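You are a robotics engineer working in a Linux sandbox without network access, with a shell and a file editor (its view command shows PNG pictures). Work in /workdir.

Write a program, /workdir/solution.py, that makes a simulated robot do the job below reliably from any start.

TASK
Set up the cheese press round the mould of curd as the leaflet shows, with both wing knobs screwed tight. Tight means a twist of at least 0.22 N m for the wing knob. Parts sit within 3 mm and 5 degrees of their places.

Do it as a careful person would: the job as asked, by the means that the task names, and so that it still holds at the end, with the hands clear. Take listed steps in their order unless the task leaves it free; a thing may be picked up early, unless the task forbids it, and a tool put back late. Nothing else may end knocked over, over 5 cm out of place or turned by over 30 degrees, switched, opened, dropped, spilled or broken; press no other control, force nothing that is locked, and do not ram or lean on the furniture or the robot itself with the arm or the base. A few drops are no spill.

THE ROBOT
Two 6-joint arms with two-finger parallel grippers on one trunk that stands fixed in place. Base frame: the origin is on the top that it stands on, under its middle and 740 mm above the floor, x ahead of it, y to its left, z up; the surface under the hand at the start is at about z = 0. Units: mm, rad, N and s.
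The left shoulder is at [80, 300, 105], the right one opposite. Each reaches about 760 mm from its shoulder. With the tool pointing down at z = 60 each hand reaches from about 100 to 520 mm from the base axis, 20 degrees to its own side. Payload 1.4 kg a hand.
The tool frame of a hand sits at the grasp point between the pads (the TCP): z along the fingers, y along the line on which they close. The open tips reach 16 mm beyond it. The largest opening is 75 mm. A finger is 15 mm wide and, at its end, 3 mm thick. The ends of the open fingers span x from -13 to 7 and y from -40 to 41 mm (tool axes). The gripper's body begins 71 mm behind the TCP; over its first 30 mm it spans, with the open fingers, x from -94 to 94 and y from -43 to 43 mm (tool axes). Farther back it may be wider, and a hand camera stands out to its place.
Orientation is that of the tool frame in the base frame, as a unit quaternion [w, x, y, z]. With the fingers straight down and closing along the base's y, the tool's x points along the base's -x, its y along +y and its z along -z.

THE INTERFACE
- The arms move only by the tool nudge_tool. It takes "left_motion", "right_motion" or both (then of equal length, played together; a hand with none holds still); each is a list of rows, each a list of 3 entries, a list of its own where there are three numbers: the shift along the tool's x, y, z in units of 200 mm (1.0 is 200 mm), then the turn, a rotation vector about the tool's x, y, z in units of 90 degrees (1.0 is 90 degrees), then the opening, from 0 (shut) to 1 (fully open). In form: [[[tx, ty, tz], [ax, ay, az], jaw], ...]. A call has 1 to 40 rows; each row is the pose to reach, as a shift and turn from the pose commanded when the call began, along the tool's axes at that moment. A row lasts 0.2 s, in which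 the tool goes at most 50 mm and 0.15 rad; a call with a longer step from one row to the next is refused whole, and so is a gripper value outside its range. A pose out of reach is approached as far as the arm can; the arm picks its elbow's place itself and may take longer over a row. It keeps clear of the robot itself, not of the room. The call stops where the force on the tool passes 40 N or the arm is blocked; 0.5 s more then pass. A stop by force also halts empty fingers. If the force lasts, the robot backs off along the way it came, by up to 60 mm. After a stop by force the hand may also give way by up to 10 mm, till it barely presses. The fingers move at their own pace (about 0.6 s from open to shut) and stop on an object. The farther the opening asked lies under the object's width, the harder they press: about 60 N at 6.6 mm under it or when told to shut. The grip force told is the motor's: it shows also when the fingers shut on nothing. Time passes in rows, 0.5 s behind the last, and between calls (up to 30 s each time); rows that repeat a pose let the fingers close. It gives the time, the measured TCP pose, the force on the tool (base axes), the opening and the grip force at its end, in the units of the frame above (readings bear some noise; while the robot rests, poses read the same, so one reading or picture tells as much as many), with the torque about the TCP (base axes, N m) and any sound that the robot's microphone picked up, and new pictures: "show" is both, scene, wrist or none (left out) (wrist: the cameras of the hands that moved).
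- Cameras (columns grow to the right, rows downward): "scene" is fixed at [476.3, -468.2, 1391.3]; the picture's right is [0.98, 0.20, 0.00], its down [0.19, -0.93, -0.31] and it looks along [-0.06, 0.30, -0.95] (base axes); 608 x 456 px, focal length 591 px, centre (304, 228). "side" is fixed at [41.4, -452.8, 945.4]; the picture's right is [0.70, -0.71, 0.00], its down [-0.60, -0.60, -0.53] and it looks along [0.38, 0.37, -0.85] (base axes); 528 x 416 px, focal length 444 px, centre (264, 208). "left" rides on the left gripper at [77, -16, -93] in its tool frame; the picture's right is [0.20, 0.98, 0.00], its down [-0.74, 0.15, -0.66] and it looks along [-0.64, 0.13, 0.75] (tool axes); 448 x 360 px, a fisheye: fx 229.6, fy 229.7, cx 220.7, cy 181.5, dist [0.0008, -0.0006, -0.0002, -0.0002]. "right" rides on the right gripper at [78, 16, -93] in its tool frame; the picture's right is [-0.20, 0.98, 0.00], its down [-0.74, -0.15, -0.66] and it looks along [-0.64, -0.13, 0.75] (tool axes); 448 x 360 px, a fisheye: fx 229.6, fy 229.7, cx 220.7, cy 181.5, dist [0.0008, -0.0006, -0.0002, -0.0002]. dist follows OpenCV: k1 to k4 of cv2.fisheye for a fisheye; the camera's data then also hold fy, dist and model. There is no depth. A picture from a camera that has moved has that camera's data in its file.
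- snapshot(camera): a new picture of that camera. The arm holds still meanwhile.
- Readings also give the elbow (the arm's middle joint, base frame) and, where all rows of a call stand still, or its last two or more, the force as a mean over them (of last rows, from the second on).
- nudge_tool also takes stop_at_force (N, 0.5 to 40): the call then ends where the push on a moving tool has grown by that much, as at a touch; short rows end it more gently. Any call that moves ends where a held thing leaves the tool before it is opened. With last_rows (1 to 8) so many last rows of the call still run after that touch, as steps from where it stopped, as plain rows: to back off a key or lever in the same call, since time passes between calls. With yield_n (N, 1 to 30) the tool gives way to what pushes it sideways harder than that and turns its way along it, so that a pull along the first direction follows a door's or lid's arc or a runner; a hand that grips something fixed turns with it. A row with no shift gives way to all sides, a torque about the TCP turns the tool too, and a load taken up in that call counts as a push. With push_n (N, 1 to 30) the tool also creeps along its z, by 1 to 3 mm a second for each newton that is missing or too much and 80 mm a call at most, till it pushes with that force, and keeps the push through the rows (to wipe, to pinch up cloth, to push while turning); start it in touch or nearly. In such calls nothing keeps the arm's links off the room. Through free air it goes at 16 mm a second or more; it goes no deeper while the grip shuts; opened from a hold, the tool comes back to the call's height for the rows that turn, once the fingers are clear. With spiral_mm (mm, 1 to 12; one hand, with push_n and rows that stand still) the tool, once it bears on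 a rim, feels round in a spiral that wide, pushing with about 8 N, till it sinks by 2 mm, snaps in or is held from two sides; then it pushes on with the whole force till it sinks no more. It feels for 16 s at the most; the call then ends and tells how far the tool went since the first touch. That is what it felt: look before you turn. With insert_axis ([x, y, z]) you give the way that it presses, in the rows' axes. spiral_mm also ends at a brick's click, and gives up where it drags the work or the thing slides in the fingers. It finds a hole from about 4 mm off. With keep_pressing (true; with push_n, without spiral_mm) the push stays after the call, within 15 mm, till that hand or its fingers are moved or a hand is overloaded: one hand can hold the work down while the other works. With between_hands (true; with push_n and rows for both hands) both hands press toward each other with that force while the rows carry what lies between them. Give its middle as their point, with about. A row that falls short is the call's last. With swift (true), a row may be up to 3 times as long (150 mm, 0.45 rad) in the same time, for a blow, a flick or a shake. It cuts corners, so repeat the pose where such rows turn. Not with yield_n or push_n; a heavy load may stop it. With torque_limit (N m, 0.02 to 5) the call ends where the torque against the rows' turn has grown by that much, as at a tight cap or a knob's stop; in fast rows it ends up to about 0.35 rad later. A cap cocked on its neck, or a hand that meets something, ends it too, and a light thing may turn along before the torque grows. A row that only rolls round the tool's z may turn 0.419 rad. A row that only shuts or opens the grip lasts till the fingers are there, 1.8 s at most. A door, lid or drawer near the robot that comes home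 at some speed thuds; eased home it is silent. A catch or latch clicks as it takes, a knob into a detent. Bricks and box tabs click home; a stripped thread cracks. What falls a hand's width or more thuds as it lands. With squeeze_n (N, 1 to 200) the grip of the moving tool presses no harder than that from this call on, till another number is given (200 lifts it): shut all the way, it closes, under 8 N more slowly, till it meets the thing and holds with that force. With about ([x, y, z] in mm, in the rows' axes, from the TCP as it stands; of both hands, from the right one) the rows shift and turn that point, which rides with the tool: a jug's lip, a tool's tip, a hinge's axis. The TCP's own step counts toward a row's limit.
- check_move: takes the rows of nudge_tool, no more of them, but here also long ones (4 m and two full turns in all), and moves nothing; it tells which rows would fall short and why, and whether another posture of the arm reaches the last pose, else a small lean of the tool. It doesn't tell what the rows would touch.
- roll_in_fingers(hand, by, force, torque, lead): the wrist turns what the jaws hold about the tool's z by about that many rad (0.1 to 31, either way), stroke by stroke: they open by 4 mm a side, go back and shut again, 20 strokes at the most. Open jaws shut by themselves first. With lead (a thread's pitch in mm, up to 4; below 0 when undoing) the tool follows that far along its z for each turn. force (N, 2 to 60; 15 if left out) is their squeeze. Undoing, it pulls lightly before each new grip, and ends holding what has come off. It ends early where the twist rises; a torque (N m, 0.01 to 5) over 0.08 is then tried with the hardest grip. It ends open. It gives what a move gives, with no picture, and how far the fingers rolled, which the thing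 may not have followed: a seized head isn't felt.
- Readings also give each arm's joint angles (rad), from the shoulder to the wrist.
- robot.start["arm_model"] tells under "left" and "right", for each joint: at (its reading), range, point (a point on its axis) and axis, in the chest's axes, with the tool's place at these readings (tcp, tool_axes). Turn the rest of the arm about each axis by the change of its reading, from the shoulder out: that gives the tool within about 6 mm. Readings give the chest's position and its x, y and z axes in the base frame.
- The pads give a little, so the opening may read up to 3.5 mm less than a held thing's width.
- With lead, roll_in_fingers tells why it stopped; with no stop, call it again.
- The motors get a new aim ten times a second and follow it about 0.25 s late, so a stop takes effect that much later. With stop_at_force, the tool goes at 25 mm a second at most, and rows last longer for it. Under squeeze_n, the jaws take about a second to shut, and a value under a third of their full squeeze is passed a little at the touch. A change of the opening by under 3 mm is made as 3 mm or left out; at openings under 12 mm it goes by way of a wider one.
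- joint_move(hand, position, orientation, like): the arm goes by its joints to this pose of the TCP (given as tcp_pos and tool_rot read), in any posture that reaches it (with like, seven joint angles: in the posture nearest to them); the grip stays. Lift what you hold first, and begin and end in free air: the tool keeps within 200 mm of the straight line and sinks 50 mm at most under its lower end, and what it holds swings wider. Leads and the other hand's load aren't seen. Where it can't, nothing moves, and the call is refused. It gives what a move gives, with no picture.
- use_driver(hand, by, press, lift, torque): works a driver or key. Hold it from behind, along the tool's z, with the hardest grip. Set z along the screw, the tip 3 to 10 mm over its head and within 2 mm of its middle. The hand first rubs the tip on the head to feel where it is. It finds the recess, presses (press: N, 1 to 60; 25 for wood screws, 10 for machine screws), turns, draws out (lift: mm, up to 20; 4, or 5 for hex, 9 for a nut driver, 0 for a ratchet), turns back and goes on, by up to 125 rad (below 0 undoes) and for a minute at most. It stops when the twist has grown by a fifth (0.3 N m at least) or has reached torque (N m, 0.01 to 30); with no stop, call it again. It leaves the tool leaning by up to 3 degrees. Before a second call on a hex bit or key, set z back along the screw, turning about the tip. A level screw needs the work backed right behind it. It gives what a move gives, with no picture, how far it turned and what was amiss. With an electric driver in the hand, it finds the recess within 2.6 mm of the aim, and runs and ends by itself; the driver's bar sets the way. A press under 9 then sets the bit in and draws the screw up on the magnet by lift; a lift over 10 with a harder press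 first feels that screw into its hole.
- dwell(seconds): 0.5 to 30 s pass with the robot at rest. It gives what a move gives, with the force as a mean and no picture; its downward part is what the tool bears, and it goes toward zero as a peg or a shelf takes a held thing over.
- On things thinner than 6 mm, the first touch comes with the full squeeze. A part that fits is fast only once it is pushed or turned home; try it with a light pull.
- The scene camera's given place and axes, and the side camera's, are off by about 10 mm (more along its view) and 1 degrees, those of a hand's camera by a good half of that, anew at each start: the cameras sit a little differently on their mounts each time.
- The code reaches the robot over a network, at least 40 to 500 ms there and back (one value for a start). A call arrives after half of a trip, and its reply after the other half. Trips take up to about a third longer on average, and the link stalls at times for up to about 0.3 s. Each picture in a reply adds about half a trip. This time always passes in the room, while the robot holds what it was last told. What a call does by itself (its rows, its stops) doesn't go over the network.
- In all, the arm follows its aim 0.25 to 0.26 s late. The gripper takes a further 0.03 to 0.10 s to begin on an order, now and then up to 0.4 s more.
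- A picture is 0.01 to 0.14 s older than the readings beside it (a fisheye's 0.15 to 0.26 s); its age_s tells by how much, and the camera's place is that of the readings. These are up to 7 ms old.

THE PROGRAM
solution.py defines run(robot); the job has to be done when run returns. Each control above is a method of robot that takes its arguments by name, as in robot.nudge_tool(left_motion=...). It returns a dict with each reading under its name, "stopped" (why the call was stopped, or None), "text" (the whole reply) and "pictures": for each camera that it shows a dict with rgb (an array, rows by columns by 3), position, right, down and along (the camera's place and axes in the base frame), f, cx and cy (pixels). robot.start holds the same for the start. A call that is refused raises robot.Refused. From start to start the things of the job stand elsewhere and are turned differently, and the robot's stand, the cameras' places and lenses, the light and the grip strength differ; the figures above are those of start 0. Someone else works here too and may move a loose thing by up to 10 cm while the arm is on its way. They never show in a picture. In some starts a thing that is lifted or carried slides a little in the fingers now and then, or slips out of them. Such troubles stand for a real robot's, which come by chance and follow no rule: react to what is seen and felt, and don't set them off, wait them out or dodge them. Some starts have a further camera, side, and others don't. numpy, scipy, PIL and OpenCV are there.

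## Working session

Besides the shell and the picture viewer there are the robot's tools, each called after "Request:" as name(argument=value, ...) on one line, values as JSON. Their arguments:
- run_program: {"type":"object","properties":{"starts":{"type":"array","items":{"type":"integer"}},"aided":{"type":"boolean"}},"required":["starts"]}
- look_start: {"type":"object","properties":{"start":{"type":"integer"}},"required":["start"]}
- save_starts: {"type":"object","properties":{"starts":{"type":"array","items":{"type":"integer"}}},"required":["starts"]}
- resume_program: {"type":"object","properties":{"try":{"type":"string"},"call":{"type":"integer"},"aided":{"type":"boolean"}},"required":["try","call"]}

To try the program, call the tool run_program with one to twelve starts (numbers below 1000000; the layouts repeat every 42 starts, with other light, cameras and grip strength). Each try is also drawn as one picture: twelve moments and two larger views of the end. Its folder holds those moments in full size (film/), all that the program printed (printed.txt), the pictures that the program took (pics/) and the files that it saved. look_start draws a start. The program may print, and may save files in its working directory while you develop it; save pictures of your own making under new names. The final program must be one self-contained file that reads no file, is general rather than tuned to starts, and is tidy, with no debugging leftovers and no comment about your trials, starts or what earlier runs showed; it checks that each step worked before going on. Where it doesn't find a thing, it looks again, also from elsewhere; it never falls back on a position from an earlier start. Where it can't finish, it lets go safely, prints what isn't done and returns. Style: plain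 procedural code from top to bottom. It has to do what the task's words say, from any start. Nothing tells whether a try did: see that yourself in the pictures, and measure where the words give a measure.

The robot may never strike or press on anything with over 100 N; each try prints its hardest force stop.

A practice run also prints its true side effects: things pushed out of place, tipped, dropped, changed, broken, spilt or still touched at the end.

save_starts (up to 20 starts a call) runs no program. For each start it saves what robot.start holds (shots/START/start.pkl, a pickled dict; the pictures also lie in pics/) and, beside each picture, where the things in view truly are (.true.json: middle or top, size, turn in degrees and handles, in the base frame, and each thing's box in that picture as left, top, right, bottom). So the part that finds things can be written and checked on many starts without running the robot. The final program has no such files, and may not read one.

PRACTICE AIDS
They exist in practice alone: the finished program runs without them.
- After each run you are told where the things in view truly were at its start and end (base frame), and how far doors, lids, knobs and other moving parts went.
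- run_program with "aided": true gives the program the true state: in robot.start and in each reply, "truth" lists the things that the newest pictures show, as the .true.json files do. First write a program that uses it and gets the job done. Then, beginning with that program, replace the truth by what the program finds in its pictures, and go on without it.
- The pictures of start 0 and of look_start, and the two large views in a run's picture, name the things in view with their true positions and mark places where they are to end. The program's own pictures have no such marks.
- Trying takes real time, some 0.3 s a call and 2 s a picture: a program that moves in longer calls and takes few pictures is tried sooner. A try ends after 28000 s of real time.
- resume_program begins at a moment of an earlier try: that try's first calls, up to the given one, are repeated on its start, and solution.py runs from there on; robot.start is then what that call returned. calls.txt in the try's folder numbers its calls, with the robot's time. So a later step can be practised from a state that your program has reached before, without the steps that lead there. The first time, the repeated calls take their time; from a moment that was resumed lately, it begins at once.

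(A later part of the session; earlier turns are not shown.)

```bash
cd /workdir && cat src/i_grasp.py src/j_steps.py
```

```text
# ---------------------------------------------------------------- grasps

WEIGHT = dict(dish=1.0, mould=3.0, follower=0.8, block=0.4, wooden_bar=0.9, metal_bar=1.6, spring=0.2, washer=0.0, knob=0.15, pin=0.1)
LIFT = dict(pin=40.0)
SPREAD = 18.0


def grasp(point, depth, tilt, width, turn=0, roll=0, cost=0.0):
    """The tool's pose on a part, with angles in degrees: the pads' middle line meets the point `depth` from the tips."""
    R = rz(turn * DEG) @ rx(roll * DEG) @ ry(-tilt * DEG) @ DOWN
    return Record(T=pose(R, np.array(point, float) - R @ [-0.42 * depth, 0, 16 - 0.9 * depth]), width=width,
                  cost=cost + 0.3 * (abs(tilt * DEG) - 0.3) ** 2)


def turns(count):
    return np.array([pose(rz(2 * np.pi * k / count)) for k in range(count)])


def bar_grasps(width, height, reach):
    """Grasps of a bar by its edges, deep or shallow, and by its faces."""
    places, tilts = range(-60, 61, 12), [*range(-30, 30, 15), *range(28, 80, 6)]
    return ([grasp((x, 0, z), depth, t, width, cost=(x / reach) ** 2 + extra) for x in places for t in tilts
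             for z, depth, extra in ((max(height - 5.5, 5), 7.5, 0), (height - 2.5, 6, 1))]
            + [grasp((x, side * (width / 2 - 9), height / 2), 10, t, height, 0, -90 * side, (x / 90) ** 2)
               for x in places for t in range(-30, 46, 15) for side in (1, -1)])


STEEP, SLANTED = (-15, 0, 10, 20, 28, 35, 42, 48), (0, 10, 20, 28, 35, 42, 46, 50, 54, 60, 66, 72, 80, 90, 105, 120)
GRASPS = dict(
    dish=[grasp(rz(a * DEG) @ (3 * np.tan((t - 20) * DEG), side * 58, 17), 5, t, 3, a) for t in STEEP for side in (1, -1)
          for a in range(0, 360, 15) if abs(wrap(a - 90 * (1 + side), 360)) > 40],
    mould=[grasp((8 * np.tan((t - 20) * DEG), side * 43, 63), 8, t, 4.5) for t in STEEP for side in (1, -1)],
    follower=[grasp((0, 0, z), 8, t, 42.5, cost=0.05 * (z - 28)) for t in STEEP + (54,) for z in (28, 32)],
    block=[grasp((0, 0, 16), 8, t, 56) for t in STEEP + (54,)],
    wooden_bar=bar_grasps(2 * D["wy"], D["wh"], 45),
    metal_bar=bar_grasps(2 * D["my"], D["mz"], 35),
    spring=[grasp((0, 0, 25), depth, t, 21, cost=0.06 * (9 - depth)) for t in SLANTED for depth in (9, 5)],
    washer=[grasp((0, 0, 2.3), 5, t, 26.5) for t in SLANTED[:12]],
    knob=[grasp((0, 0, 17), depth, t, 48, 90, cost=0.08 * (8 - depth)) for t in SLANTED + (-75, -90, -105, -120) for depth in (8, 4.5)],
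    pin=[grasp((0, 0, 76), 7, t, 17) for t in SLANTED],
)
SYMMETRY = dict(dish=turns(1), mould=turns(24), follower=turns(24), block=turns(24), wooden_bar=turns(2), metal_bar=turns(2),
                spring=np.concatenate([turns(24), shift(0, 0, D["sh"]) @ pose(rx(np.pi)) @ turns(24)]), washer=turns(24),
                knob=turns(2), pin=turns(24))


def opening_for(width):
    return min(width + (SPREAD if width > 4 else 14), 75)


def strain(hand, tools, widths, spread, ignore=(), extra=(), bold=False):
    """A cost for each series of tool poses (shape n, k, 4, 4) by how near it comes to things and to the joints' ends."""
    qs = joints_for(hand, tools)
    room = joint_room(qs).min(1)
    within = (room > (0.0 if bold else 0.05)) & (tools[:, 0, 2, 3] > 5)
    tight = 0.1 / np.maximum(room, 0.03)
    cost = np.where(within, tight + 0.5 * tight ** 3 + 0.12 * ((qs[:, 0, 4] - np.pi / 2) ** 2 + qs[:, 0, 5] ** 2), np.inf)
    for T in arms[hand].mishaps:
        cost += 3 * np.exp(-(norm(tools[:, 0, :3, 3] - T[:3, 3]) / 60) ** 2 - ((tools[:, 0, :3, :3] - T[:3, :3]) ** 2).sum((1, 2)) / 0.25)
    for width in set(widths):
        good = np.flatnonzero(within & (widths == width))
        if len(good):
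            balls = wary_balls(hand, opening_for(width) + spread)
            near = clearance(hand, qs[good].reshape(-1, 6), balls, ignore, extra, False, 12).reshape(len(good), -1).min(1)
            cost[good] += np.where(near > (-2 if bold else 1), 3 / np.maximum(near, 1) + 3 * np.maximum(1 - near, 0), np.inf)
    return cost


def pick_costs(hand, name, where):
    """For each grasp of a part that lies at `where`: the cost of taking it so, and the best of the part's symmetries."""
    kind = frames[name].kind
    grasps, symmetry = GRASPS[kind], SYMMETRY[kind]
    at = (where @ symmetry[None] @ np.array([g.T for g in grasps])[:, None]).reshape(-1, 4, 4)
    widths = np.repeat([g.width for g in grasps], len(symmetry))
    costs = 6 * at[:, 2, 1] ** 2 * (kind in ROUND)
    good = (costs < 1) & (at[:, 2, 2] < 0.2) & (joint_room(joints_for(hand, shift(0, 0, LIFT.get(kind, 30)) @ at)) > 0.04)
    tools = np.stack([at[good] @ shift(0, 0, -back) for back in (0, 22, 60)], 1)
    costs[good] += strain(hand, tools, widths[good], 0, [name], [(kind, where)])
    costs = np.where(good, costs, np.inf).reshape(len(grasps), -1)
    return costs.min(1), costs.argmin(1)


def place_costs(hand, name, seat, held_at, widths, bold=False):
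    """For each tool pose on the part: the cost of putting the part in its seat so, the best way round, and the drop."""
    parts = np.array([seat_pose(seat, way) for way in seat.ways])
    at, widths = (parts[None] @ held_at[:, None]).reshape(-1, 4, 4), np.repeat(widths, len(parts))
    rise = seat.entry() - seat.height()
    costs = strain(hand, np.stack([shift(0, 0, rise + up) @ at for up in (0, 20)], 1), widths, -10, [name], bold=bold)
    costs += np.tile(seat.way_costs, len(held_at))
    drops, lowest = np.zeros(len(at)), np.full(len(at), np.inf)
    for drop in seat.drops:
        todo = np.flatnonzero(np.isfinite(costs) & (lowest > 0.8 + 0.05 * drop))
        low = shift(0, 0, drop) @ at[todo]
        tools = np.stack([low, shift(0, 0, (rise - drop) / 2) @ low, low @ shift(0, 0, -20), low @ shift(0, 0, -45)], 1)
        cost = strain(hand, tools, widths[todo], -6, [name], bold=bold) + 0.05 * drop
        better = todo[cost < lowest[todo]]
        lowest[better], drops[better] = cost[cost < lowest[todo]], drop
    costs, drops = (costs + lowest).reshape(len(held_at), -1) / 2, drops.reshape(len(held_at), -1)
    return costs.min(1), costs.argmin(1), drops[np.arange(len(held_at)), costs.argmin(1)]


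def free_spots(name):
    """Places on the top, the handiest first, where a part could be set down clear of everything."""
    grid = np.array([(x, y, 5.0) for x in range(170, 480, 25) for y in range(-450, 451, 25)])
    room = np.min([solid_distance(solid, grid) for solid in FIXTURES], 0)
    for other in set(things()) - {name}:
        for solid in MODELS[frames[other].kind].solids:
            room = np.minimum(room, np.min([solid_distance(solid, apply(inv(world(other)), grid + UP * z)) for z in (0, 12)], 0))
    room -= MODELS[frames[name].kind].radius
    cost = np.where(room > 20, norm(grid[:, :2] - (250, 0)) / 300 - np.minimum(room, 90) / 60, np.inf)
    spots = []
    while np.isfinite(cost.min()) and len(spots) < 7:
        spots.append(grid[cost.argmin(), :2])
        cost[norm(grid[:, :2] - spots[-1]) < 90] = np.inf
    return spots


def stopovers(name):
    """Batches of poses in which a part may be set down to be taken anew: first high on the press, then on the top."""
    kind = frames[name].kind
    support = dict(wooden_bar="block", spring="wooden_bar", metal_bar="wooden_bar").get(kind)
    if support:
        top = apply(world(support), MODELS[support].middle * [1, 1, 2])
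        angles = [0] if kind == "spring" else np.array([25, 40, 55, 125, 140, 155]) * DEG
        yield [pose(rz(heading(world("base")[:3, 0]) + a), top) for a in angles]
    for spot in free_spots(name):
        yield [shift(*spot, 0) @ turn @ rest for rest in RESTING[kind] for turn in turns(1 if kind in ROUND and rest[2, 2] > 0.9 else 8)
               if kind != "pin" or rest[2, 2] < 0.9]


def plan_transfer(name, seat):
    """Chooses the hand and the grasp that take a part to its seat, or else to a spot from where other grasps will."""
    kind, hands = frames[name].kind, list(SIDE)
    grasps = GRASPS[kind]
    own, widths, tools = np.array([g.cost for g in grasps]), np.array([g.width for g in grasps]), np.array([g.T for g in grasps])
    seating = np.concatenate([place_costs(hand, name, seat, tools, widths)[0] + own for hand in hands])
    stops, costs, symmetries = [], [], []
    for count, batch in enumerate(itertools.chain([[world(name)]], stopovers(name))):
        for where in batch:
            found = [pick_costs(hand, name, where) for hand in hands]
            stops.append(where)
            costs.append(np.concatenate([cost for cost, _ in found]))
            symmetries.append(np.concatenate([symmetry for _, symmetry in found]))
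        table = np.array(costs)
        onward = np.tile(seating, (len(stops) + 1, 1))
        for _ in range(2):
            to_go = (table + onward.min(0)).min(1)
            onward[1:] = 0.5 * table + np.tile(own, 2) + 2 + to_go[:, None]
            onward[1] = np.inf
        stop, choice = divmod((table[0] + onward).argmin(), len(seating))
        cost = table[0, choice] + onward[stop, choice]
        if cost < 4.5 + 2 * min(count, 1) + 0.7 * count:
            break
    return Record(hand=hands[choice // len(grasps)], grasp=grasps[choice % len(grasps)], symmetry=SYMMETRY[kind][symmetries[0][choice]],
                  cost=cost, spot=stops[stop - 1] @ SYMMETRY[kind][symmetries[stop - 1][choice]] if stop else None)


# ---------------------------------------------------------------- taking a part

def rest_at(name, T, mm, parent=None, height=0.3, lean=0.2 * DEG):
    put(name, T, (0, height, lean, 0), parent, kind_of(name))
    shaken(name, mm)


def sight(hand, name):
    if look(hand, name).get(name, 0) < SEEN:
        raise Setback(f"the {name} isn't where it was")


def pick(name, plan):
    hand, grip, arm = plan.hand, plan.grasp, arms[plan.hand]
    leaning = 0.1 < abs(world(name)[2, 1]) < 0.9
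    rest_at(name, world(name) @ plan.symmetry, 3, None, *((1.5, 2 * DEG) if leaning else ()))
    expected = world(name)

    def tool(back):
        return world(name) @ grip.T @ shift(0, 0, -back)

    standoffs = np.array([shift(0, 0, up) @ tool(back) for back, up in ((85, 25), (80, 0), (60, 0))])
    qs = joints_for(hand, standoffs)
    good = joint_room(qs) > 0.05
    good[good] = clearance(hand, qs[good], hand_balls(hand, 75)) > 15
    travel(hand, standoffs[np.r_[good[:-1], True].argmax()], max(opening_for(grip.width), 50))
    sight(hand, name)
    if way_length(expected, world(name)) > 40:
        raise Setback(f"the {name} has moved")
    glide(hand, tool(28), 20, jaws=opening_for(grip.width) / 75)
    sight(hand, name)
    glide(hand, tool(12), 8)
    settle(hand, tool(12), 1.5, tries=2)
    glide(hand, tool(0), 6)
    settle(hand, tool(0), 1.0, tries=2)
    set_jaws(hand, 0)
    if arm.gap > grip.width + 3:
        set_jaws(hand, opening_for(grip.width))
        glide(hand, shift(0, 0, 2.5) @ world(hand), 2)
        set_jaws(hand, 0)
    note("closed", name, round(arm.gap, 1), (inv(grip.T) @ inv(world(name)) @ world(hand))[:3, 3])  #D
    if abs(arm.gap - grip.width + 1) > 4:
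        let_go(hand, opening_for(grip.width))
        shaken(name, 6)
        raise Setback(f"the fingers didn't close on the {name}")
    grasped = inv(world(name)) @ world(hand)
    across = grip.T[:3, 1]
    grasped[:3, :3] = turn_onto(grasped[:3, 1], across) @ grasped[:3, :3]
    grasped[:3, 3] -= across * (across @ (grasped[:3, 3] - grip.T[:3, 3]))
    put(name, world(hand) @ inv(grasped), (0.2, 0.2, 0, 0), hand, kind_of(name))
    slid(name, 2.0)
    arm.held, arm.weight, arm.held_gap, arm.width = name, WEIGHT[frames[name].kind], arm.gap, grip.width
    glide(hand, shift(0, 0, LIFT.get(frames[name].kind, 30)) @ world(hand), 8)
    note("lifted", name, round(arm.gap, 1), "bias", arm.bias / DEG)  #D
    check_hold(hand)


def check_hold(hand):
    arm = arms[hand]
    if arm.gap < arm.held_gap - 2.5 - 0.05 * arm.held_gap or arm.gap < 0.5:
        raise Setback(f"the {arm.held} has slipped out")


def let_go(hand, opening, parent=None):
    """Opens the fingers and draws them back."""
    arm, name = arms[hand], arms[hand].held
    if name:
        rest_at(name, world(name), 1.5, parent, 1.5, 1 * DEG)
        arm.held = None
        drive(hand, [arm.q], learn=False)
    set_jaws(hand, opening)
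    glide(hand, stand_off(hand, world(hand), [(45, 0), (32, 0), (28, 10), (15, 20), (0, 22), (12, 0)]), 14)


# ---------------------------------------------------------------- putting a part in its seat

def seat_pose(seat, way, height=None):
    """The part's pose over its seat, upright and turned the given way, with its foot at that height."""
    guide = world(seat.guide)
    place = apply(guide, np.array([seat.x, 0, seat.guide_z]))
    return pose(rz(heading(guide[:3, 0])), (*place[:2], seat.height() if height is None else height)) @ way


def make_seat(kind, guide, guide_z, support, support_z, x=0.0, drops=(0,)):
    """A seat: the part goes in at the height `guide_z` of its guide and comes to rest at `support_z` on its support."""
    ways, costs = turns(2 if kind in ("dish", "wooden_bar", "metal_bar") else 24), 0.0
    if kind == "dish":
        outward = -(world(guide) @ ways)[:, 0, 1]
        costs = np.where(outward > 0.5, np.inf, 0)
    leans = dict(washer=(0, 6, 12, 17), spring=(0, 3)).get(kind, (0,))
    return Record(guide=guide, guide_z=guide_z, x=x, drops=drops,
                  ways=np.array([way @ pose(ry(-lean * DEG)) for lean in leans for way in ways]),
                  way_costs=np.concatenate([costs + np.full(len(ways), 0.12 * lean) for lean in leans]),
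                  entry=lambda: world(guide)[2, 3] + guide_z, height=lambda: world(support)[2, 3] + support_z)


def lower_into(hand, name, seat, enter):
    """Brings the held part over its seat, lines it up by sight, and lowers it into the mouth. Returns the tool's pose for
    each height of the part, and the height over the seat at which the part is to be let go."""
    arm, other, kind = arms[hand], OTHER[hand], frames[name].kind
    slid(name, 1.0)
    look(hand, name)
    cost, way, drop = (v[0] for v in place_costs(hand, name, seat, inv(frames[name].T)[None], [arm.width], True))
    note("place", name, "cost", round(cost, 2), "drop", drop)  #D
    if not np.isfinite(cost):
        raise Setback(f"the {name} can't be put in as it is held")

    def tool(height):
        return seat_pose(seat, seat.ways[way], height) @ inv(frames[name].T)

    def holes():
        return apply(frames[name].T, np.array([[-ROD_X, 0, 0], [ROD_X, 0, 0]]) if kind.endswith("bar") else np.zeros((1, 3)))

    travel(hand, tool(seat.entry() + 20))
    check_hold(hand)
    slid(name, 2.0)
    look(hand, name)
    cameras = [hand]
    for attempt in range(4):
        if attempt == 1:
            mouths = apply(tool(seat.entry()), holes())
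            targets = [mouth + [x, y, 6] for mouth in mouths for x, y in ((-16, 0), (16, 0), (0, -16), (0, 16))]
            if go_and_see(other, targets, 200, 0.5, mouths.mean(0) - world(hand + " camera")[:3, 3], [tool(seat.entry()), tool(seat.height() + drop)]):
                cameras = [other, hand]
        glide(hand, tool(seat.entry() + 10), 8)
        for _ in range(4):
            seen = [look(camera, name, seat.guide) for camera in cameras][-1]
            off = settle(hand, tool(seat.entry() + 6), 2.5, holes(), tries=0)
            settle(hand, tool(seat.entry() + 6), 0.6, holes())
            note("lined up", round(off, 1), (apply(world(hand), holes()) - apply(tool(seat.entry()), holes())).round(1).tolist()); dev_rel(name)  #D
            if off < 2.5:
                break
        check_hold(hand)
        if enter(hand, name, tool, holes(), seat):
            return tool, drop
        glide(hand, tool(seat.entry() + 12), 6)
        slid(name, 2.0)
        shaken("base", 1.5)
        lose_posture(hand)
    raise Setback(f"the {name} doesn't go in")


def feel_in(hand, name, tool, holes, seat, radii=(2.0, 3.5, 5.0, 6.5)):
    """Lowers the part on to the mouth of its seat and, if it stays there, rubs it round till it sinks in."""
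    arm, entry = arms[hand], seat.entry()
    depth = min(8.0, entry - seat.height())

    def sunk():
        note("sunk", (apply(world(hand), holes) - apply(tool(entry), holes)).round(1).tolist(), link.reply[hand + "_contact_force"])  #D
        return (apply(tool(entry), holes) - apply(world(hand), holes))[:, 2]

    glide(hand, tool(entry + 2), 3)
    settle(hand, tool(entry + 2), 0.6, holes, tries=2)
    glide(hand, tool(entry - max(depth, 6)), 2.5, learn=False)
    depths = first = sunk()
    for radius in (*radii, None):
        if depths.min() > 0.55 * depth or (depths - first).min() > 4.5:
            return True
        steps = np.arange(20)
        sway = (radius or 0) * np.minimum(1, np.minimum(steps + 1, 19 - steps) / 4) * np.exp(1j * steps * np.pi / 4)
        press = give(hand, arm.q, -1.5 * UP, holes[depths.argmin()])
        if np.ptp(depths) > 4.5:
            pivot = apply(world(hand), holes[depths.argmax()])
            level = shift(*(pivot - apply(tool(entry - 3), holes[depths.argmax()]))[:2], 0) @ tool(entry - 3)
            path = [about(pivot, 0.6 * off.imag / ROD_X) @ level for off in sway]
        else:
            path = [shift(off.real, off.imag, 0) @ tool(entry - 3) for off in sway]
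        if radius:
            drive(hand, joints_for(hand, np.array(path)), press, learn=False)
            depths = sunk()
    return False


def slide_down(hand, name, tool, goal):
    """Lowers a part along its guide, giving way sideways. Where it sticks, it is eased up and rocked on down."""
    def level(height, rock=0.0):
        ideal, now = tool(height) @ frames[name].T, world(name)
        turn = rz(rotvec(now[:3, :3] @ ideal[:3, :3].T)[2])
        return pose(turn @ ideal[:3, :3] @ ry(rock), (*now[:2, 3], height)) @ inv(frames[name].T)

    stuck = 0
    while world(name)[2, 3] > goal + 4 and stuck < 5:
        height = world(name)[2, 3]
        aim = max(goal, height - 14)
        glide(hand, level(aim), 5, learn=False)
        note("down", round(world(name)[2, 3] - aim, 1), "lean", round(angle_between(world(name)[:3, 2], (tool(0) @ frames[name].T)[:3, 2]) / DEG, 1), link.reply[hand + "_contact_force"])  #D
        if world(name)[2, 3] > max(aim + 0.55 * (height - aim), goal + 4):
            stuck += 1
            slid(name, 1.5)
            look(hand, name)
            height = world(name)[2, 3] + 3
            glide(hand, level(height), 3, learn=False)
            rocking = [level(max(goal, height - 1.3 * k), 2 * DEG * np.sin(k * np.pi / 2)) for k in range(1, 13)]
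            drive(hand, joints_for(hand, np.array(rocking)), learn=False)
    return level


def check_seat(camera, name, seat):
    """Looks how a part has come to rest. If it is in its seat, it is taken to be exactly as high as that."""
    middle, bar = world(name)[:3, 3], name.endswith("bar")
    guesses = [shift(*middle + up * UP) @ pose(rot(world(name)[:3, 1] * lean * DEG)) @ shift(*-middle)
               for up in np.arange(0, seat.entry() - seat.height() + 5, 4) for lean in ((0, -3, 3, -6, 6) if bar else (0,))]
    seen = look(camera, name, guesses=np.array(guesses))[name]
    high, lean = world(name)[2, 3] - seat.height(), angle_between(world(name)[:3, 2], UP)
    note("placed", name, "seen", round(seen, 2), (inv(world("base")) @ world(name))[:3, 3], "high", round(high, 1), "lean", round(lean / DEG, 1))  #D
    if high > 3 or lean > 4 * DEG:
        return False
    rest_at(name, pose(rz(heading(world(name)[:3, 0])), (*world(name)[:2, 3], seat.height())), 0.6, "base")
    return True


def place(hand, name, seat):
    arm = arms[hand]
    tool, drop = lower_into(hand, name, seat, feel_in)
    level = slide_down(hand, name, tool, seat.height() + drop + 2)
    if seat.guide_z < D["rodtop"] and name != "pin":
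        centre = apply(world("base"), seat.height() * UP) - seat_pose(seat, np.eye(4))[:3, 3]
        centred = shift(*centre[:2] * min(1, 1.5 / (norm(centre[:2]) + 1e-6)), 0) @ tool(seat.height() + drop + 2)
        settle(hand, centred, 0.5, frames[name].T[None, :3, 3], tries=2)
    arm.weight *= 0.5
    glide(hand, level(seat.height() + drop - 2 * (drop == 0)), 2, learn=False)
    note("seated", (world(hand) - tool(seat.height()))[:3, 3], link.reply[hand + "_contact_force"])  #D
    yaw = heading((world(name) @ inv(seat_pose(seat, np.eye(4))))[:3, 0])
    let_go(hand, opening_for(arm.width) - 6, "base")
    rest_at(name, seat_pose(seat, pose(rz(yaw))), 1.5, "base", 1.5, 1 * DEG)
    shaken("base", 1.0)
    if not check_seat(hand, name, seat):
        note("NOT SEATED")  #D


def set_down(hand, name, where):
    def tool(up):
        return shift(0, 0, up) @ where @ inv(frames[name].T)

    look(hand, name)
    travel(hand, tool(30))
    check_hold(hand)
    look(hand, name)
    glide(hand, tool(6), 8)
    settle(hand, tool(5), 1.5, tries=1)
    glide(hand, tool(-1), 3, learn=False)
    let_go(hand, opening_for(arms[hand].width))
    rest_at(name, where, 4)


def fetch(name, seat):
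    """Takes a part with a grasp that suits its seat, if need be after setting it down elsewhere; returns the hand."""
    for _ in range(3):
        plan = plan_transfer(name, seat)
        note("plan", name, plan.hand, "cost", round(plan.cost, 2), "tilt", round(np.degrees(np.arccos(-plan.grasp.T[2, 2]))), plan.grasp.T[:3, 3], None if plan.spot is None else plan.spot[:3, 2:].T)  #D
        if not np.isfinite(plan.cost):
            raise Setback(f"there is no way to take the {name}")
        park(OTHER[plan.hand])
        pick(name, plan)
        if plan.spot is None:
            return plan.hand
        set_down(plan.hand, name, plan.spot)
    raise Setback(f"no grasp of the {name} suits its seat")
```

```bash
cd /workdir && cat src/k_knobs.py src/x_dev.py src/y_run.py src/z_dev.py
```

```text
# ---------------------------------------------------------------- turning a knob
# The hand can't point down a rod, so it grips the knob at a slant, by the wing tips and by the hub in turn, and swings round it.

PITCH = 1.25
KNOB_OPENING = 66
KNOB_SEAT = 213.0
TIGHT = 0.5


def see_wings(hand, name):
    """Looks which way a knob's wings stand."""
    loosen(name, 0, 0, 0, 6 * DEG)
    if look(hand, name, guesses=np.array([about(world(name)[:3, 3], a) for a in np.arange(18) * 10 * DEG]))[name] < SEEN:
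        raise Setback(f"the {name} isn't seen on its rod")


def arc_pose(name, arc, yaw):
    return pose(rz(yaw), world(name)[:3, 3]) @ arc.grip


def knob_arcs(place, ignore, extra=(), coarse=1):
    """The ranges of heading through which a hand can swing round a knob at that place, for each slant of the hand."""
    arcs, step = [], 4 * DEG
    slants = list(itertools.product(range(45, 91, 5), (0, -10, 10)))[::coarse]
    grips = np.array([grasp((0, 0, 17), 9, tilt, 0, roll=roll).T for tilt, roll in slants])
    for hand in SIDE:
        yaws = heading(place - arm_foot(hand)) + step * np.arange(-17, 18)
        qs = joints_for(hand, np.array([pose(rz(yaw), place) for yaw in yaws]) @ grips[:, None])
        good = (joint_room(qs) > 0.08) & (np.abs(qs[..., 4] - np.pi / 2) < 1.36)
        if good.any():
            good[good] = clearance(hand, qs[good], wary_balls(hand, KNOB_OPENING), ignore, extra, False, 5) > 2.5
        for grip, (tilt, roll), row in zip(grips, slants, good):
            ends = np.flatnonzero(np.diff(np.r_[0, row, 0])).reshape(-1, 2)
            arcs += [Record(hand=hand, grip=grip, low=yaws[i], high=yaws[j - 1], cost=(0.8 * abs(roll) + 0.1 * abs(tilt - 58)) * DEG)
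                     for i, j in ends if j - i > 5]
    return arcs


def best_stroke(wings, arcs, last=None):
    """The longest stroke for wings at this heading: its length, its arc and the heading at which it begins. The tips hold
    when they stand somewhat askew to the hand, and fingers that shut on the hub turn the wings in line."""
    best, stroke = -np.inf, (0.0, None, None)
    for arc, (offset, least, most, gain) in itertools.product(arcs, ((0, -8, 42, 0.5), (90, -22, 22, -0.8))):
        middle = (arc.low + arc.high) / 2 + 15 * DEG
        ideal = middle + wrap(wings + offset * DEG - middle, np.pi)
        yaw = np.clip(ideal, arc.low + 12 * DEG, arc.high)
        change = 0 if last is None or last is arc else 22 * DEG if arc.hand == last.hand else 50 * DEG
        length = min(yaw - arc.low, 100 * DEG)
        score = length - arc.cost - change + min(gain * (ideal - yaw), ideal - yaw)
        if least * DEG <= ideal - yaw <= most * DEG and score > best:
            best, stroke = score, (length, arc, yaw)
    return stroke


def swing(hand, place, start, angle, step, end=None, push=0.0, **options):
    """Swings the tool from the pose `start` round the upright through a place, and returns how far it has turned."""
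    end = start if end is None else about(place, -angle) @ end
    qs = joints_for(hand, np.array([about(place, t * angle) @ blend(start, end, t) for t in eased(max(abs(angle), 2.5 * step), step)]))
    if joint_room(qs).min() < -0.02:
        raise Setback(f"the {hand} arm can't reach that far")
    drive(hand, qs, np.array([give(hand, q, -push * UP, apply(inv(start), place)) for q in qs]), learn=False, **options)
    return turned_from(start, hand)


def turned_from(start, hand):
    return rotvec(world(hand)[:3, :3] @ start[:3, :3].T)[2]


def knob_turned(name, angle):
    """Notes that a knob has been turned by that angle, and has moved along its thread."""
    frames[name].T = frames[name].T @ pose(rz(angle), (0, 0, PITCH * angle / (2 * np.pi)))
    loosen(name, 0.05, 0.12, 0, 5 * DEG)
    shaken("base", 0.8)


def room_to_swing(hand, name, place, angle):
    """How much of this swing round a place the hand can make from where it is."""
    angles = np.linspace(0, angle, 11)[1:]
    qs = joints_for(hand, np.array([about(place, a) @ world(hand) for a in angles]))
    good = joint_room(qs) > 0.02
    good[good] = clearance(hand, qs[good], wary_balls(hand, arms[hand].gap + 10), [name]) > 2
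    return angle * good.cumprod().mean()


def catch_thread(hand, name, tool, holes, seat):
    """Sets the held knob on its rod and turns it with a light push. Tells whether it then withstands a light pull."""
    feel_in(hand, name, tool, holes, seat, (2.0, 3.5))
    place = seat_pose(seat, np.eye(4))[:3, 3]
    if room_to_swing(hand, name, place, -30 * DEG) > -20 * DEG:
        swing(hand, place, world(hand), room_to_swing(hand, name, place, 20 * DEG), 4 * DEG)
    turned = swing(hand, place, world(hand), min(room_to_swing(hand, name, place, -40 * DEG), -8 * DEG), 4 * DEG, push=2.5)
    drive(hand, [arms[hand].q], learn=False)
    height = world(name)[2, 3]
    glide(hand, shift(0, 0, 11) @ world(hand), 3, learn=False)
    note("thread started by", round(turned / DEG), "rose", round(world(name)[2, 3] - height, 1), link.reply[hand + "_contact_force"])  #D
    return world(name)[2, 3] < height + 5


def start_thread(hand, name, seat):
    lower_into(hand, name, seat, catch_thread)
    yaw = heading((world(name) @ inv(seat_pose(seat, np.eye(4))))[:3, 0])
    let_go(hand, 62, "base")
    rest_at(name, seat_pose(seat, pose(rz(yaw))), 0.5, "base", 1.5, 1 * DEG)
    shaken("base", 1.5)
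    see_wings(hand, name)
    note("placed", name, (inv(world("base")) @ world(name))[:3, 3])  #D


def swing_to(name, arc, yaw):
    """Swings the open fingers round the knob to a heading on an arc."""
    now, end = world(arc.hand), arc_pose(name, arc, yaw)
    swing(arc.hand, world(name)[:3, 3], now, rotvec(end[:3, :3] @ now[:3, :3].T)[2], 8 * DEG, end)


def beside_knob(name, arc):
    return stand_off(arc.hand, arc_pose(name, arc, (arc.low + arc.high) / 2), [(28, 14), (22, 8), (10, 22), (28, 0), (0, 24), (12, 4)])


def leave_knob(name, arc):
    swing_to(name, arc, (arc.low + arc.high) / 2)
    glide(arc.hand, beside_knob(name, arc), 14)


def reach_knob(name, arc, yaw, last):
    """Brings the open fingers round the knob, at this heading."""
    if last is not arc:
        if last:
            leave_knob(name, last)
        park(OTHER[arc.hand])
        travel(arc.hand, beside_knob(name, arc), KNOB_OPENING)
        see_wings(arc.hand, name)
        glide(arc.hand, arc_pose(name, arc, (arc.low + arc.high) / 2), 8)
    swing_to(name, arc, yaw)


def grip_knob(name, arc, yaw):
    """Shuts the fingers on the knob, and tells whether they have it by its tips or by its hub."""
    hand, arm = arc.hand, arms[arc.hand]
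    settle(hand, arc_pose(name, arc, yaw), 1.2, tries=2)
    set_jaws(hand, 0)
    note("grip", hand, round(arm.gap, 1), "len", round((yaw - arc.low) / DEG), "tilt", round(np.degrees(np.arccos(-arc.grip[2, 2]))), "roll", round(arc.grip[2, 1] / DEG), "askew", round(wrap(heading(world(name)[:3, 0]) - yaw, np.pi / 2) / DEG), "gap", round(world(name)[2, 3] - world(name.replace("knob", "washer"))[2, 3] - D["wah"], 1), knob_truth())  #D
    if arm.gap < 24:
        knob_turned(name, wrap(yaw - heading(world(name)[:3, 0]), np.pi))
    return 42 < arm.gap < 52 or 3 < arm.gap < 24


def twist_on(hand, place):
    """The torque with which what the hand grips withstands a clockwise turn round the upright through a place."""
    lever = (world(hand)[:3, 3] - place) / 1000
    return link.reply[hand + "_torque"][2] + np.cross(lever, link.reply[hand + "_contact_force"])[2]


def stroke(name, arc, angle, careful):
    """Swings the gripped knob clockwise: a small step first, or small steps all the way, feeling the twist after each.
    Returns the angle turned and the twist, which counts as half of tight where the twist has stopped a long swing."""
    hand, start, place, twist = arc.hand, world(arc.hand), world(name)[:3, 3], 0.0
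    try:
        for turn in np.arange(3 * DEG, angle if careful else 4 * DEG, 3 * DEG):
            drive(hand, [joints_for(hand, about(place, -turn) @ start)] * 2, learn=False)
            twist = twist_on(hand, place)
            if twist > 0.25: note("   step", round(turn / DEG), round(-turned_from(start, hand) / DEG, 1), round(twist, 2))  #D
            if twist > TIGHT:
                break
        if not careful and twist < TIGHT:
            now = turned_from(start, hand)
            swing(hand, place, about(place, now) @ start, -angle - now, 6 * DEG, torque_limit=0.3)
            twist = twist_on(hand, place)
    except Setback as why:
        note("stop", why)  #D
        twist = 0.6 * TIGHT * ("torque" in str(why))
        arc.cost += 3 * DEG
    turned = -turned_from(start, hand)
    note("turned", round(turned / DEG), round(twist, 2), link.reply[hand + "_torque"], link.reply[hand + "_contact_force"])  #D
    drive(hand, [arms[hand].q], learn=False)
    knob_turned(name, -turned)
    return turned, twist


def washer_gap(name):
    return world(name)[2, 3] - world(name.replace("knob", "washer"))[2, 3] - D["wah"]


def screw_down(name, till_tight):
    """Turns a knob down its rod till it touches its washer, or on till it is tight."""
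    arcs, last, total, twist = knob_arcs(world(name)[:3, 3], [name]), None, 0.0, 0.0
    for _ in range(160):
        if twist > TIGHT or (not till_tight and (washer_gap(name) < 0.6 or total > 6.2 * 2 * np.pi)):
            break
        wings = heading(world(name)[:3, 0])
        length, arc, yaw = best_stroke(wings, arcs, last)
        if arc is None:
            raise Setback(f"no hand gets at the wings of the {name}")
        reach_knob(name, arc, yaw, last)
        last = arc
        see_wings(arc.hand, name)
        if abs(wrap(heading(world(name)[:3, 0]) - wings, np.pi)) > 14 * DEG:
            continue
        if grip_knob(name, arc, yaw):
            turned, twist = stroke(name, arc, length, washer_gap(name) < 0.6 or twist > 0.55 * TIGHT)
            total += turned
        set_jaws(arc.hand, KNOB_OPENING)
    note("total", round(total / DEG))  #D
    if last:
        leave_knob(name, last)
    if twist < TIGHT if till_tight else washer_gap(name) > 2:
        raise Setback(f"the {name} doesn't come tight")


# ---------------------------------------------------------------- drawing the base within reach
# Where a knob would stand too far off to be turned, the base is drawn nearer and turned a little, by its rods.

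ROD_GRASPS = np.array([grasp((0, 0, z), 9, tilt, 8).T for z in (75, 95, 115) for tilt in (68, 74, 82, 90)])


def rod_feet(base):
    return apply(base, np.array([[-ROD_X, 0, 0], [ROD_X, 0, 0]]))


def shortest_stroke(base):
    """The shortest stroke that a knob would get, whichever way its wings stood, with the base at that pose."""
    lengths = []
    for x in (-ROD_X, ROD_X):
        press = [("base", base), ("metal_bar", base @ shift(0, 0, 198)), ("wooden_bar", base @ shift(0, 0, 141))]
        press += [("knob", base @ shift(-x, 0, KNOB_SEAT + 3) @ turn) for turn in turns(4)[:2]]
        arcs = knob_arcs(apply(base, np.array([x, 0, KNOB_SEAT + 3])), set(things()) - {"leaflet"}, press, 2)
        lengths += [best_stroke(wings, arcs)[0] for wings in np.arange(0, 90, 5) * DEG]
    return min(lengths)


def dragged(base, rod, place):
    """The pose of the base after one rod has been dragged to a place and the other has trailed after it."""
    along = unit(place - rod_feet(base)[1 - rod]) * (2 * rod - 1)
    return pose(rz(heading(along)), place - along * ROD_X * (2 * rod - 1))


def room_round(bases):
    """The least distance of the base's plate, at these poses, from the things on the top."""
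    rim = MODELS["base"].edges[::4, :3]
    rim = np.vstack([apply(base, rim[rim[:, 2] < 32]) for base in bases])
    return min(solid_distance(solid, apply(inv(world(name)), rim)).min() for name in set(things()) - {"base"} for solid in MODELS[frames[name].kind].solids)


def handier_base():
    """A pose near to the base's own from which both knobs can be turned, or None if it stands well as it is."""
    base = world("base")
    best, goal, near = shortest_stroke(base) / DEG + 6, None, norm(rod_feet(base)).argmin()
    if best > 28:
        return None
    for way, bearing, turn in [(0, 0, -22), (0, 0, 22), *itertools.product((24, 39), range(110, 251, 28), (-22, -11, 0, 11, 22))]:
        T = shift(*rz(bearing * DEG)[:, 0] * way) @ base @ pose(rz(turn * DEG))
        between = dragged(base, near, rod_feet(T)[near])
        room = room_round([blend(base, between, 0.5), between, T]) - min(0, room_round([base]) - 12)
        bonus = 0.4 * min(room - 25, 0) + 0.1 * (way - 39) * (bearing > 0) - 0.05 * abs(turn)
        if room > 6 and 40 + bonus > best:
            best, goal = max((best, goal), (min(shortest_stroke(T) / DEG, 40) + bonus, T), key=lambda item: item[0])
    return goal


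def drag_rod(rod, place):
    """Grips a rod low down and drags it to a place."""
    foot, end = rod_feet(world("base"))[rod], dragged(world("base"), rod, place)
    tools = (shift(*foot) @ turns(36)[:, None] @ ROD_GRASPS).reshape(-1, 1, 4, 4) @ [shift(0, 0, -back) for back in (0, 25, 55)]
    widths = np.full(len(tools), 14.0)
    costs = np.array([strain(hand, tools, widths, 0) + strain(hand, shift(*place - foot) @ tools, widths, 0, ["base"], [("base", end)])
                      + tools[:, 0, 2, 3] / 40 for hand in SIDE])
    if not np.isfinite(costs.min()):
        raise Setback("no hand gets at the rod")
    side, choice = divmod(costs.argmin(), len(tools))
    hand, grip = list(SIDE)[side], inv(world("base")) @ tools[choice, 0]
    note("drag", hand, round(costs.min(), 1), place - foot, "z", round(grip[2, 3]), "tilt", round(np.degrees(np.arccos(-grip[2, 2]))))  #D
    park(OTHER[hand])
    travel(hand, world("base") @ grip @ shift(0, 0, -55), 45)
    for back in (22, 0):
        sight(hand, "base")
        glide(hand, world("base") @ grip @ shift(0, 0, -back), 10, jaws=32 / 75)
    settle(hand, world("base") @ grip, 1.5, tries=2)
    set_jaws(hand, 0)
    start, foot = world(hand), rod_feet(world("base"))[rod]
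    goal, way = shift(*place - foot) @ start, unit(place - foot)
    note("  gap", arms[hand].gap)  #D
    for pull in (3.0, 4.5, 6.0, 7.5, 9.0) if 3 < arms[hand].gap < 10 else ():
        qs = straight(hand, world(hand), goal, 5)
        drive(hand, qs, np.array([give(hand, q, min(pull, 1.5 * k + pull - 1.5) * way, np.zeros(3)) for k, q in enumerate(qs)]), learn=False)
        note("  pull", pull, (world(hand) - goal)[:3, 3], link.reply[hand + "_contact_force"])  #D
        if (goal - world(hand))[:3, 3] @ way < 3:
            break
    foot = (apply(world(hand) @ inv(start), foot + UP * grip[2, 3])) * [1, 1, 0]
    rest_at("base", dragged(world("base"), rod, foot), 4)
    let_go(hand, 45)
    look(hand, "base", guesses=np.array([about(foot, a) for a in np.array([0, -4, 4, -8, 8, -12, 12, -17, 17]) * DEG]))
    sight(hand, "base")
    dev_truth("base")  #D


def draw_base_near():
    goal = handier_base()
    if goal is None:
        return
    note("goal", goal[:3, 3], round(heading(goal[:3, 0]) / DEG)); dev_truth("base")  #D
    near = norm(rod_feet(goal)).argmin()
    for rod in (near, 1 - near, near):
        if norm(rod_feet(goal) - rod_feet(world("base")))[rod] > 7:
            drag_rod(rod, rod_feet(goal)[rod])


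def knob_truth():
    return " ".join(f"{KIND[t['name']][0]}{t['centre'][0]:.0f},{t['centre'][1]:.0f},{t['foot_top_z'][0]:.0f}/{t['yaw']:.0f}" for t in DEV.truth if KIND[t["name"]] in ("base",) or (KIND[t["name"]] == "knob" and t["centre"][2] > 100))


# ---------------------------------------------------------------- the job

def seat_of(name):
    kind, d = name.split()[0], Record(**D)
    x = ROD_X * (1 if name.endswith("1") else -1)
    if kind == "dish":
        return make_seat(kind, "base", d.ringz + 3, "base", d.bh)
    if kind == "mould":
        return make_seat(kind, "dish", 10, "dish", 4)
    if kind == "follower":
        return make_seat(kind, "mould", d.mh, "mould", d.curd, drops=(0, 4, 8))
    if kind == "block":
        return make_seat(kind, "follower", d.fph, "follower", d.fbh)
    if kind == "wooden_bar":
        return make_seat(kind, "base", d.rodtop, "block", d.kh, drops=(0, 4, 12, 25, 40))
    if kind == "spring":
        return make_seat(kind, "base", d.rodtop, "wooden_bar", d.wh, x, drops=(0, 10, 25, 40))
    if kind == "metal_bar":
        return make_seat(kind, "base", d.rodtop, "spring 1", d.sh, drops=(0, 6, 12))
    if kind == "washer":
        return make_seat(kind, "base", d.rodtop, "metal_bar", d.mz, x, drops=(4, 8, 12))
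    if kind == "knob":
        return make_seat(kind, "base", d.rodtop, "base", d.rodtop - 2.3, x)
    return make_seat(kind, "metal_bar", d.mz, "wooden_bar", d.wh, drops=(0, 10, 20))


ORDER = ["dish", "mould", "follower", "block", "wooden_bar", "spring 1", "spring 2", "metal_bar", "washer 1", "washer 2", "knob 1", "knob 2", "pin"]


def run(robot):
    link.robot = robot
    done = dev_start(robot)  #D
    if not done: draw_base_near(); done.append("base")  #D
    for name in ORDER:
        if name == "pin" and "tight" not in done:  #D
            for k in ("knob 2", "knob 1", "knob 2"):  #D
                dev_step("tighten " + k, done); screw_down(k, True)  #D
            done.append("tight")  #D
        if name in done: continue  #D
        dev_step(name, done)  #D
        for attempt in range(4):
            try:
                if name.startswith("knob") and world(name)[2, 3] > 150: break
                seat = seat_of(name)
                hand = fetch(name, seat)
                (start_thread if name.startswith("knob") else place)(hand, name, seat)
                break
            except Setback as why:
                print(name, why); note("SETBACK", why)
                for h in SIDE: arms[h].mishaps.append(world(h))
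                for h, arm in arms.items():
                    if arm.held and arm.gap > arm.held_gap - 3: return
                    if arm.held: let_go(h, 60)
                dev_find(name)
        else:
            return
        dev_truth(name)  #D
        if name.startswith("knob"):
            dev_step(name, done)  #D
            screw_down(name, False)
        done.append(name)
    for hand in SIDE:
        park(hand)


# ---------------------------------------------------------------- development only
import glob, os, pickle, sys, time
sys.path.insert(0, "/workdir")
np.set_printoptions(precision=2, suppress=True, linewidth=170, floatmode="maxprec")
KIND = {'cheese press base': 'base', 'whey dish': 'dish', 'curd mould': 'mould', 'follower disc': 'follower', 'pusher block': 'block', 'wooden pressing bar': 'wooden_bar', 'metal cross bar': 'metal_bar', 'press spring': 'spring', 'nylon washer': 'washer', 'wing knob': 'knob', 'gauge pin': 'pin', 'peg board': 'board', 'bar rest': 'rest', 'leaflet': 'leaflet'}
DEV = Record(older=[], calls=0, views=0, truth=[], start=None, offline=False)


class Counting:
    def __init__(self, robot): self.robot = robot
    def __getattr__(self, key):
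        f = getattr(self.robot, key)
        if not callable(f): return f
        def call(**kw):
            r = f(**kw); DEV.calls += 1
            if key == "snapshot" and r.get("truth"): DEV.older = (DEV.truth + DEV.older)[:60]; DEV.truth = r["truth"]
            return r
        return call


def note(*a):
    if DEV.offline: return
    with open("log.txt", "a") as f: print(f"[{DEV.calls} {link.reply.get('clock', 0):.0f}s]", *a, file=f)


def truth_pose(t):
    k = KIND[t['name']]; c = np.array(t['centre']); yaw = t['yaw'] * DEG
    if t['tilt'] > 60:
        return shift(c[0], c[1], 0) @ pose(rz(yaw)) @ RESTING[k][-1]
    T = pose(rz(yaw), [c[0], c[1], t['foot_top_z'][0]])
    if k == 'wooden_bar' and t['tilt'] > 2:
        to = rz(-yaw) @ (np.array([260, 130 if c[1] > -50 else -130, 0]) - c)
        if t['tilt'] > 15: return pose(rz(yaw) @ rx(np.sign((rz(-yaw) @ [1, 0, 0])[1]) * t['tilt'] * DEG), c) @ shift(0, 0, -9.1)
        return pose(rz(yaw) @ ry(-np.sign(to[0]) * t['tilt'] * DEG), c) @ shift(0, 0, -9.1)
    return T @ shift(0, 8, 0) if k == 'dish' else T


def draw(view, names, s=2, rgb=None, crop=None, gamma=0.8, colours={}):
    im = (np.clip((view.rgb if rgb is None else rgb) / 255., 0, 1) ** gamma * 255).astype(np.uint8)[..., ::-1]
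    im = cv2.resize(im, None, fx=s, fy=s, interpolation=cv2.INTER_CUBIC)
    for n in names:
        e = outline(view, n, 3.5)
        if len(e.points) < 1: continue
        for p in linearise(e)[0]: cv2.circle(im, tuple(((p + 0.5) * s * 16 - 8).astype(int)), 10 if s < 3 else 16, colours.get(n, (0, 255, 0)), -1, cv2.LINE_AA, 4)
    if crop is not None:
        c, r = crop; x0, y0 = int((c[0] - r) * s), int((c[1] - r) * s); w = int(2 * r * s)
        im = cv2.copyMakeBorder(im, w, w, w, w, 0)[y0 + w:y0 + 2 * w, x0 + w:x0 + 2 * w]
    return im[::-1, ::-1].copy() if view.fisheye else im


def dev_state():
    return dict(frames=frames, arms=arms, cov=belief.cov, calls=DEV.calls, views=DEV.views, extra={k: v for k, v in vars(link).items() if k not in ("robot", "reply", "view")})


def load_state(s):
    frames.clear(); frames.update(s["frames"]); arms.clear(); arms.update(s["arms"]); belief.cov = s["cov"]
    for a in arms.values(): a.mishaps = getattr(a, "mishaps", [])
    DEV.calls, DEV.views = s["calls"], s["views"]; vars(link).update(s.get("extra", {}))


def trace_view(view, found, wanted):
    if DEV.offline: return
    DEV.views += 1; os.makedirs("dbg", exist_ok=True); tag = f"dbg/{DEV.views:03d}_{view.camera.split()[0]}"
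    s = dev_state(); s["cov"] = s["cov"].astype(np.float32)
    pickle.dump(dict(state=s, picture={**view.picture, "rgb": cv2.imencode(".png", view.picture["rgb"])[1]}, camera=view.camera, found=found, truth=DEV.truth), open(tag + ".pkl", "wb"))
    low = {n: round(a, 2) for n, a in found.items() if a < 0.3 or n in wanted}
    if "knob" not in str(wanted) or min(low.values(), default=1) < 0.4: note("look", DEV.views, view.camera.split()[0], len(found), low)


def dev_truth(name):
    for t in DEV.truth:
        if KIND[t["name"]] in (frames[name].kind, "base"):
            note("  truth", KIND[t["name"]], t["centre"], t["foot_top_z"], t["yaw"], t["tilt"])
    note("  mine", world(name)[:3, 3], "base", world("base")[:3, 3], round(heading(world("base")[:3, 0]) / DEG, 1))


def dev_step(name, done):
    os.makedirs("ck", exist_ok=True)
    pickle.dump(dict(state=dev_state(), done=list(done), q={h: arms[h].q for h in arms}, clock=link.reply["clock"]), open(f"ck/{DEV.calls}.pkl", "wb"))
    note("=====", name, "checkpoint", DEV.calls)


def dev_start(robot):
    link.robot = Counting(robot); link.reply = robot.start
    if robot.start["clock"] > 0.5:
        best = None
        for f in glob.glob("/workdir/runs/*/ck/*.pkl"):
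            if os.path.dirname(os.path.dirname(f)) != open("/workdir/resume.txt").read().strip(): continue
            c = pickle.load(open(f, "rb")); d = sum(np.abs(c["q"][h] - read_joints(robot.start, h)).sum() for h in SIDE) + 1e-4 * abs(c["clock"] - robot.start["clock"])
            if best is None or d < best[0]: best = d, c, f
        load_state(best[1]["state"]); [frames.pop(n) for n in list(frames) if n[-1] in "34"]; print("resumed", best[2], best[0]); take_readings(robot.start)
        return best[1]["done"]
    for hand in SIDE:
        add_hand(hand, read_joints(robot.start, hand), robot.start[hand + "_finger_gap"])
    import truth
    centre = [t for t in robot.start["truth"] if t["name"].startswith("cheese")][0]["centre"]
    known = [t for s in truth.starts() if any(t["centre"] == centre for t in truth.truth(s)) for t in truth.truth(s)]
    listed = []
    for t in robot.start["truth"] + known:
        if not any(o["name"] == t["name"] and norm(np.array(o["centre"]) - t["centre"]) < 8 for o in listed): listed.append(t)
    for t in listed:
        k = KIND[t["name"]]; n = k if k not in ("spring", "washer", "knob") else f"{k} {1 + sum(x.startswith(k) for x in frames)}"
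        if n not in frames and n[-1] not in "34": rest_at(n, truth_pose(t), 3)
    if "rest" not in frames:
        m, w = world("metal_bar"), world("wooden_bar")
        rest_at("rest", shift(0, 0, -14) @ m @ shift(0, 33 * np.sign((inv(m) @ w)[1, 3]), 0), 4)
    note(things())
    for hand in SIDE:
        look(hand)
    return []


def dev_find(name):
    for h in SIDE: park(h)
    take_view("scene")
    k = frames[name].kind
    ts = [t for t in DEV.truth + DEV.older if KIND[t["name"]] == k and not any(frames[o].kind == k and o != name and norm(apply(world(o), MODELS[k].middle) - t["centre"]) < 10 for o in things())]
    if ts:
        rest_at(name, truth_pose(ts[0]), 3); note("refound", name, ts[0]["centre"], ts[0]["tilt"])


def dev_move(hand, was, part):
    arm = arms[hand]
    if np.abs(part[-1][0] - arm.q).max() > 7 * DEG: note("LAG", (part[-1][0] - arm.q) / DEG, link.reply["text"][:300].replace("\n", " "))
    with open("moves.pkl", "ab") as f:
        pickle.dump(dict(hand=hand, call=DEV.calls, q0=was[0], c0=was[1], rows=np.array([c for c, _ in part]), q=arm.q, held=arm.held, load=load_give(hand, arm.q), stopped=link.reply["stopped"], force=link.reply[hand + "_contact_force"], torque=link.reply[hand + "_torque"]), f)


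def dev_rel(name):
    ts = {KIND[t["name"]]: t for t in sorted(DEV.truth, key=lambda t: -norm(np.array(t["centre"]) - world(name)[:3, 3]))}
    k = frames[name].kind
    if k in ts and "base" in ts:
        mine = apply(world(name), MODELS[k].middle) - world("base")[:3, 3]; true = np.array(ts[k]["centre"]) - [*ts["base"]["centre"][:2], 0]
        note("   belief - truth", (mine - true).round(0))
```

```bash
cd /workdir && cat build.py dev.py t28.py t29.py t20.py; cat dv.py | head -60
```

```text
#!/usr/bin/env python3
import sys,glob,re
mode=sys.argv[1] if len(sys.argv)>1 else 'dev'
text=''
for f in sorted(glob.glob('/workdir/src/[a-z]_*.py')):
    if mode=='final' and f.endswith('_dev.py'): continue
    text+=open(f).read()
if mode=='final': text=''.join(l for l in text.splitlines(True) if not l.rstrip().endswith('#D'))
else: text='import os\nos.environ["OMP_NUM_THREADS"]=os.environ["OPENBLAS_NUM_THREADS"]="1"\n'+text
compile(text,'solution.py','exec')
open('/workdir/solution.py','w').write(text); print(mode,text.count('\n'),'lines')
import sys,glob,pickle,json,time,os
sys.path.insert(0,'/workdir')
_files=[f for f in sorted(glob.glob('/workdir/src/[a-z]_*.py'))]
for _f in _files: exec(compile(open(_f).read(),_f,'exec'))
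from mont import mont
np.set_printoptions(precision=2,suppress=True,linewidth=170)
def all_truth(s,extra=()):
    import truth as tr
    out=tr.truth(s%42 if s!=60 else 60)
    for t in extra:
        if not any(o['name']==t['name'] and np.linalg.norm(np.array(o['centre'])-t['centre'])<3 for o in out): out.append(t)
    return out
def clear():
    frames.clear(); arms.clear(); belief.cov=np.zeros((0,0))
def put_truth(things,sig=(0.4,0.2,0.1*DEG,0.4*DEG)):
    names=[]
    for t in things:
        k=KIND[t['name']]
        if k not in MODELS or 3<t['tilt']<60: continue
        n=k if k not in('spring','washer','knob') else f"{k} {1+sum(x.startswith(k) for x in names)}"
        if n in names: continue
        put(n,truth_pose(t),sig,None,k); names.append(n)
    return names
def read_q(r,h):
    w,x,y,z=r[h+'_tool_rot']; T=pose(Rotation.from_quat([x,y,z,w]).as_matrix(),r[h+'_tcp_pos']); return ik(h,T)
def campose(p): 
    U,_,V=np.linalg.svd(np.array([p['right'],p['down'],p['along']]).T); return pose(U@V,p['position'])
DEV.offline=True
def load_look(f):
    d=pickle.load(open(f,'rb')); load_state(d['state']); belief.cov=belief.cov.astype(float)
    p=dict(d['picture']); p['rgb']=cv2.imdecode(p['rgb'],1); v=make_view(d['camera'],p); v.picture=p
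    return v,d
from t24 import *
class Fake:
    def __init__(s,r): s.r=r
    def snapshot(s,camera): return dict(pictures={camera:s.r['pictures'][camera]})
def start(s):
    r=tr.load(s); clear(); link.robot=Fake(r)
    for h in SIDE: add_hand(h,read_q(r,h),75.)
    for n in ALL: forget(n)
    return r
def rate(s):
    T=tr.truth(s); res={}
    for n in things():
        d=judge(kind_of(n),world(n),T); res[n]=d
    return res
if __name__=='__main__':
  ss=tr.starts()[int(sys.argv[1])::int(sys.argv[2])] if len(sys.argv)>2 else [int(a) for a in sys.argv[1].split(',')]
  for s in ss:
    r=start(s); t0=time.time()
    for cam in os.environ.get('CAMS','scene,side,left,right').split(','):
        search(cam,ALL)
        if os.environ.get('V'): print(cam,{n:(round(d),frames[n].proofs) for n,d in rate(s).items()})
    res=rate(s); med=np.median([d for d in res.values() if d>=0])
    print(s,f'{time.time()-t0:.0f}s med {med:.0f}','bad',{n:(round(d),frames[n].proofs) for n,d in res.items() if d>med+9},'once',[n for n in things() if frames[n].proofs<2 and res[n]<=med+9],'none',[n for n in ALL if n not in things()],flush=True)
from t28 import *
s=int(sys.argv[1]); r=start(s); ims=[]
import builtins
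def note(*a):
    if 'judged' in a[0]: print(*[round(float(x),2) if not isinstance(x,str) else x for x in a[1:]],end='; ')
search.__globals__['note']=note
for cam in os.environ.get('CAMS','scene,side,left,right').split(','):
    search(cam,ALL); print('\n',cam,str({n:(round(d),frames[n].proofs) for n,d in rate(s).items()}).replace("'",""))
    ims.append(draw(link.view,things(),1.3,link.view.picture['rgb']))
mont(ims,2,'v/a.png')
from dev import *
import truth as tr
cams=pickle.load(open('shotcams.pkl','rb'))
def shot(s,cam):
    r=tr.load(s); st,names=pickle.loads(cams[s]); load_state(st); belief.cov=belief.cov*1e-4; p=r['pictures'][cam]
    v=make_view(cam+' camera',p); v.picture=p
    return v,names
if __name__=='__main__':
    ims=[]
    for s,c in ((5,'scene'),(16,'scene'),(0,'side'),(6,'right'),(7,'side'),(26,'right')):
        v,n=shot(s,c); ims.append(draw(v,['leaflet'],1,v.picture['rgb']))
    mont(ims,3,'v/a.png')
from dev import *
def who(hand,q=None,balls=None):
    q=arms[hand].q if q is None else q; balls=hand_balls(hand,arms[hand].gap) if balls is None else balls
    out={}; allt=things()
    for tag,b in(('hand',balls),('links',np.array([[0,0,-120.,-500]]))):
        base=clearance(hand,q[None],b,allt,other_arm=False)[0]; out[tag]=base
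        for n in allt:
            v=clearance(hand,q[None],b,[m for m in allt if m!=n],other_arm=False)[0]
            if v<base: out[tag+':'+n]=v
    return {k:round(float(v),1) for k,v in out.items() if v<30}
def looks(run,ids):
    for i in ids:
        for f in glob.glob(f'runs/{run}*/dbg/{i:03d}_*.pkl'): yield (i,*load_look(f))
def tru(d,k): return [(t['centre'],t['yaw'],t['tilt']) for t in d['truth'] if KIND[t['name']]==k]
```

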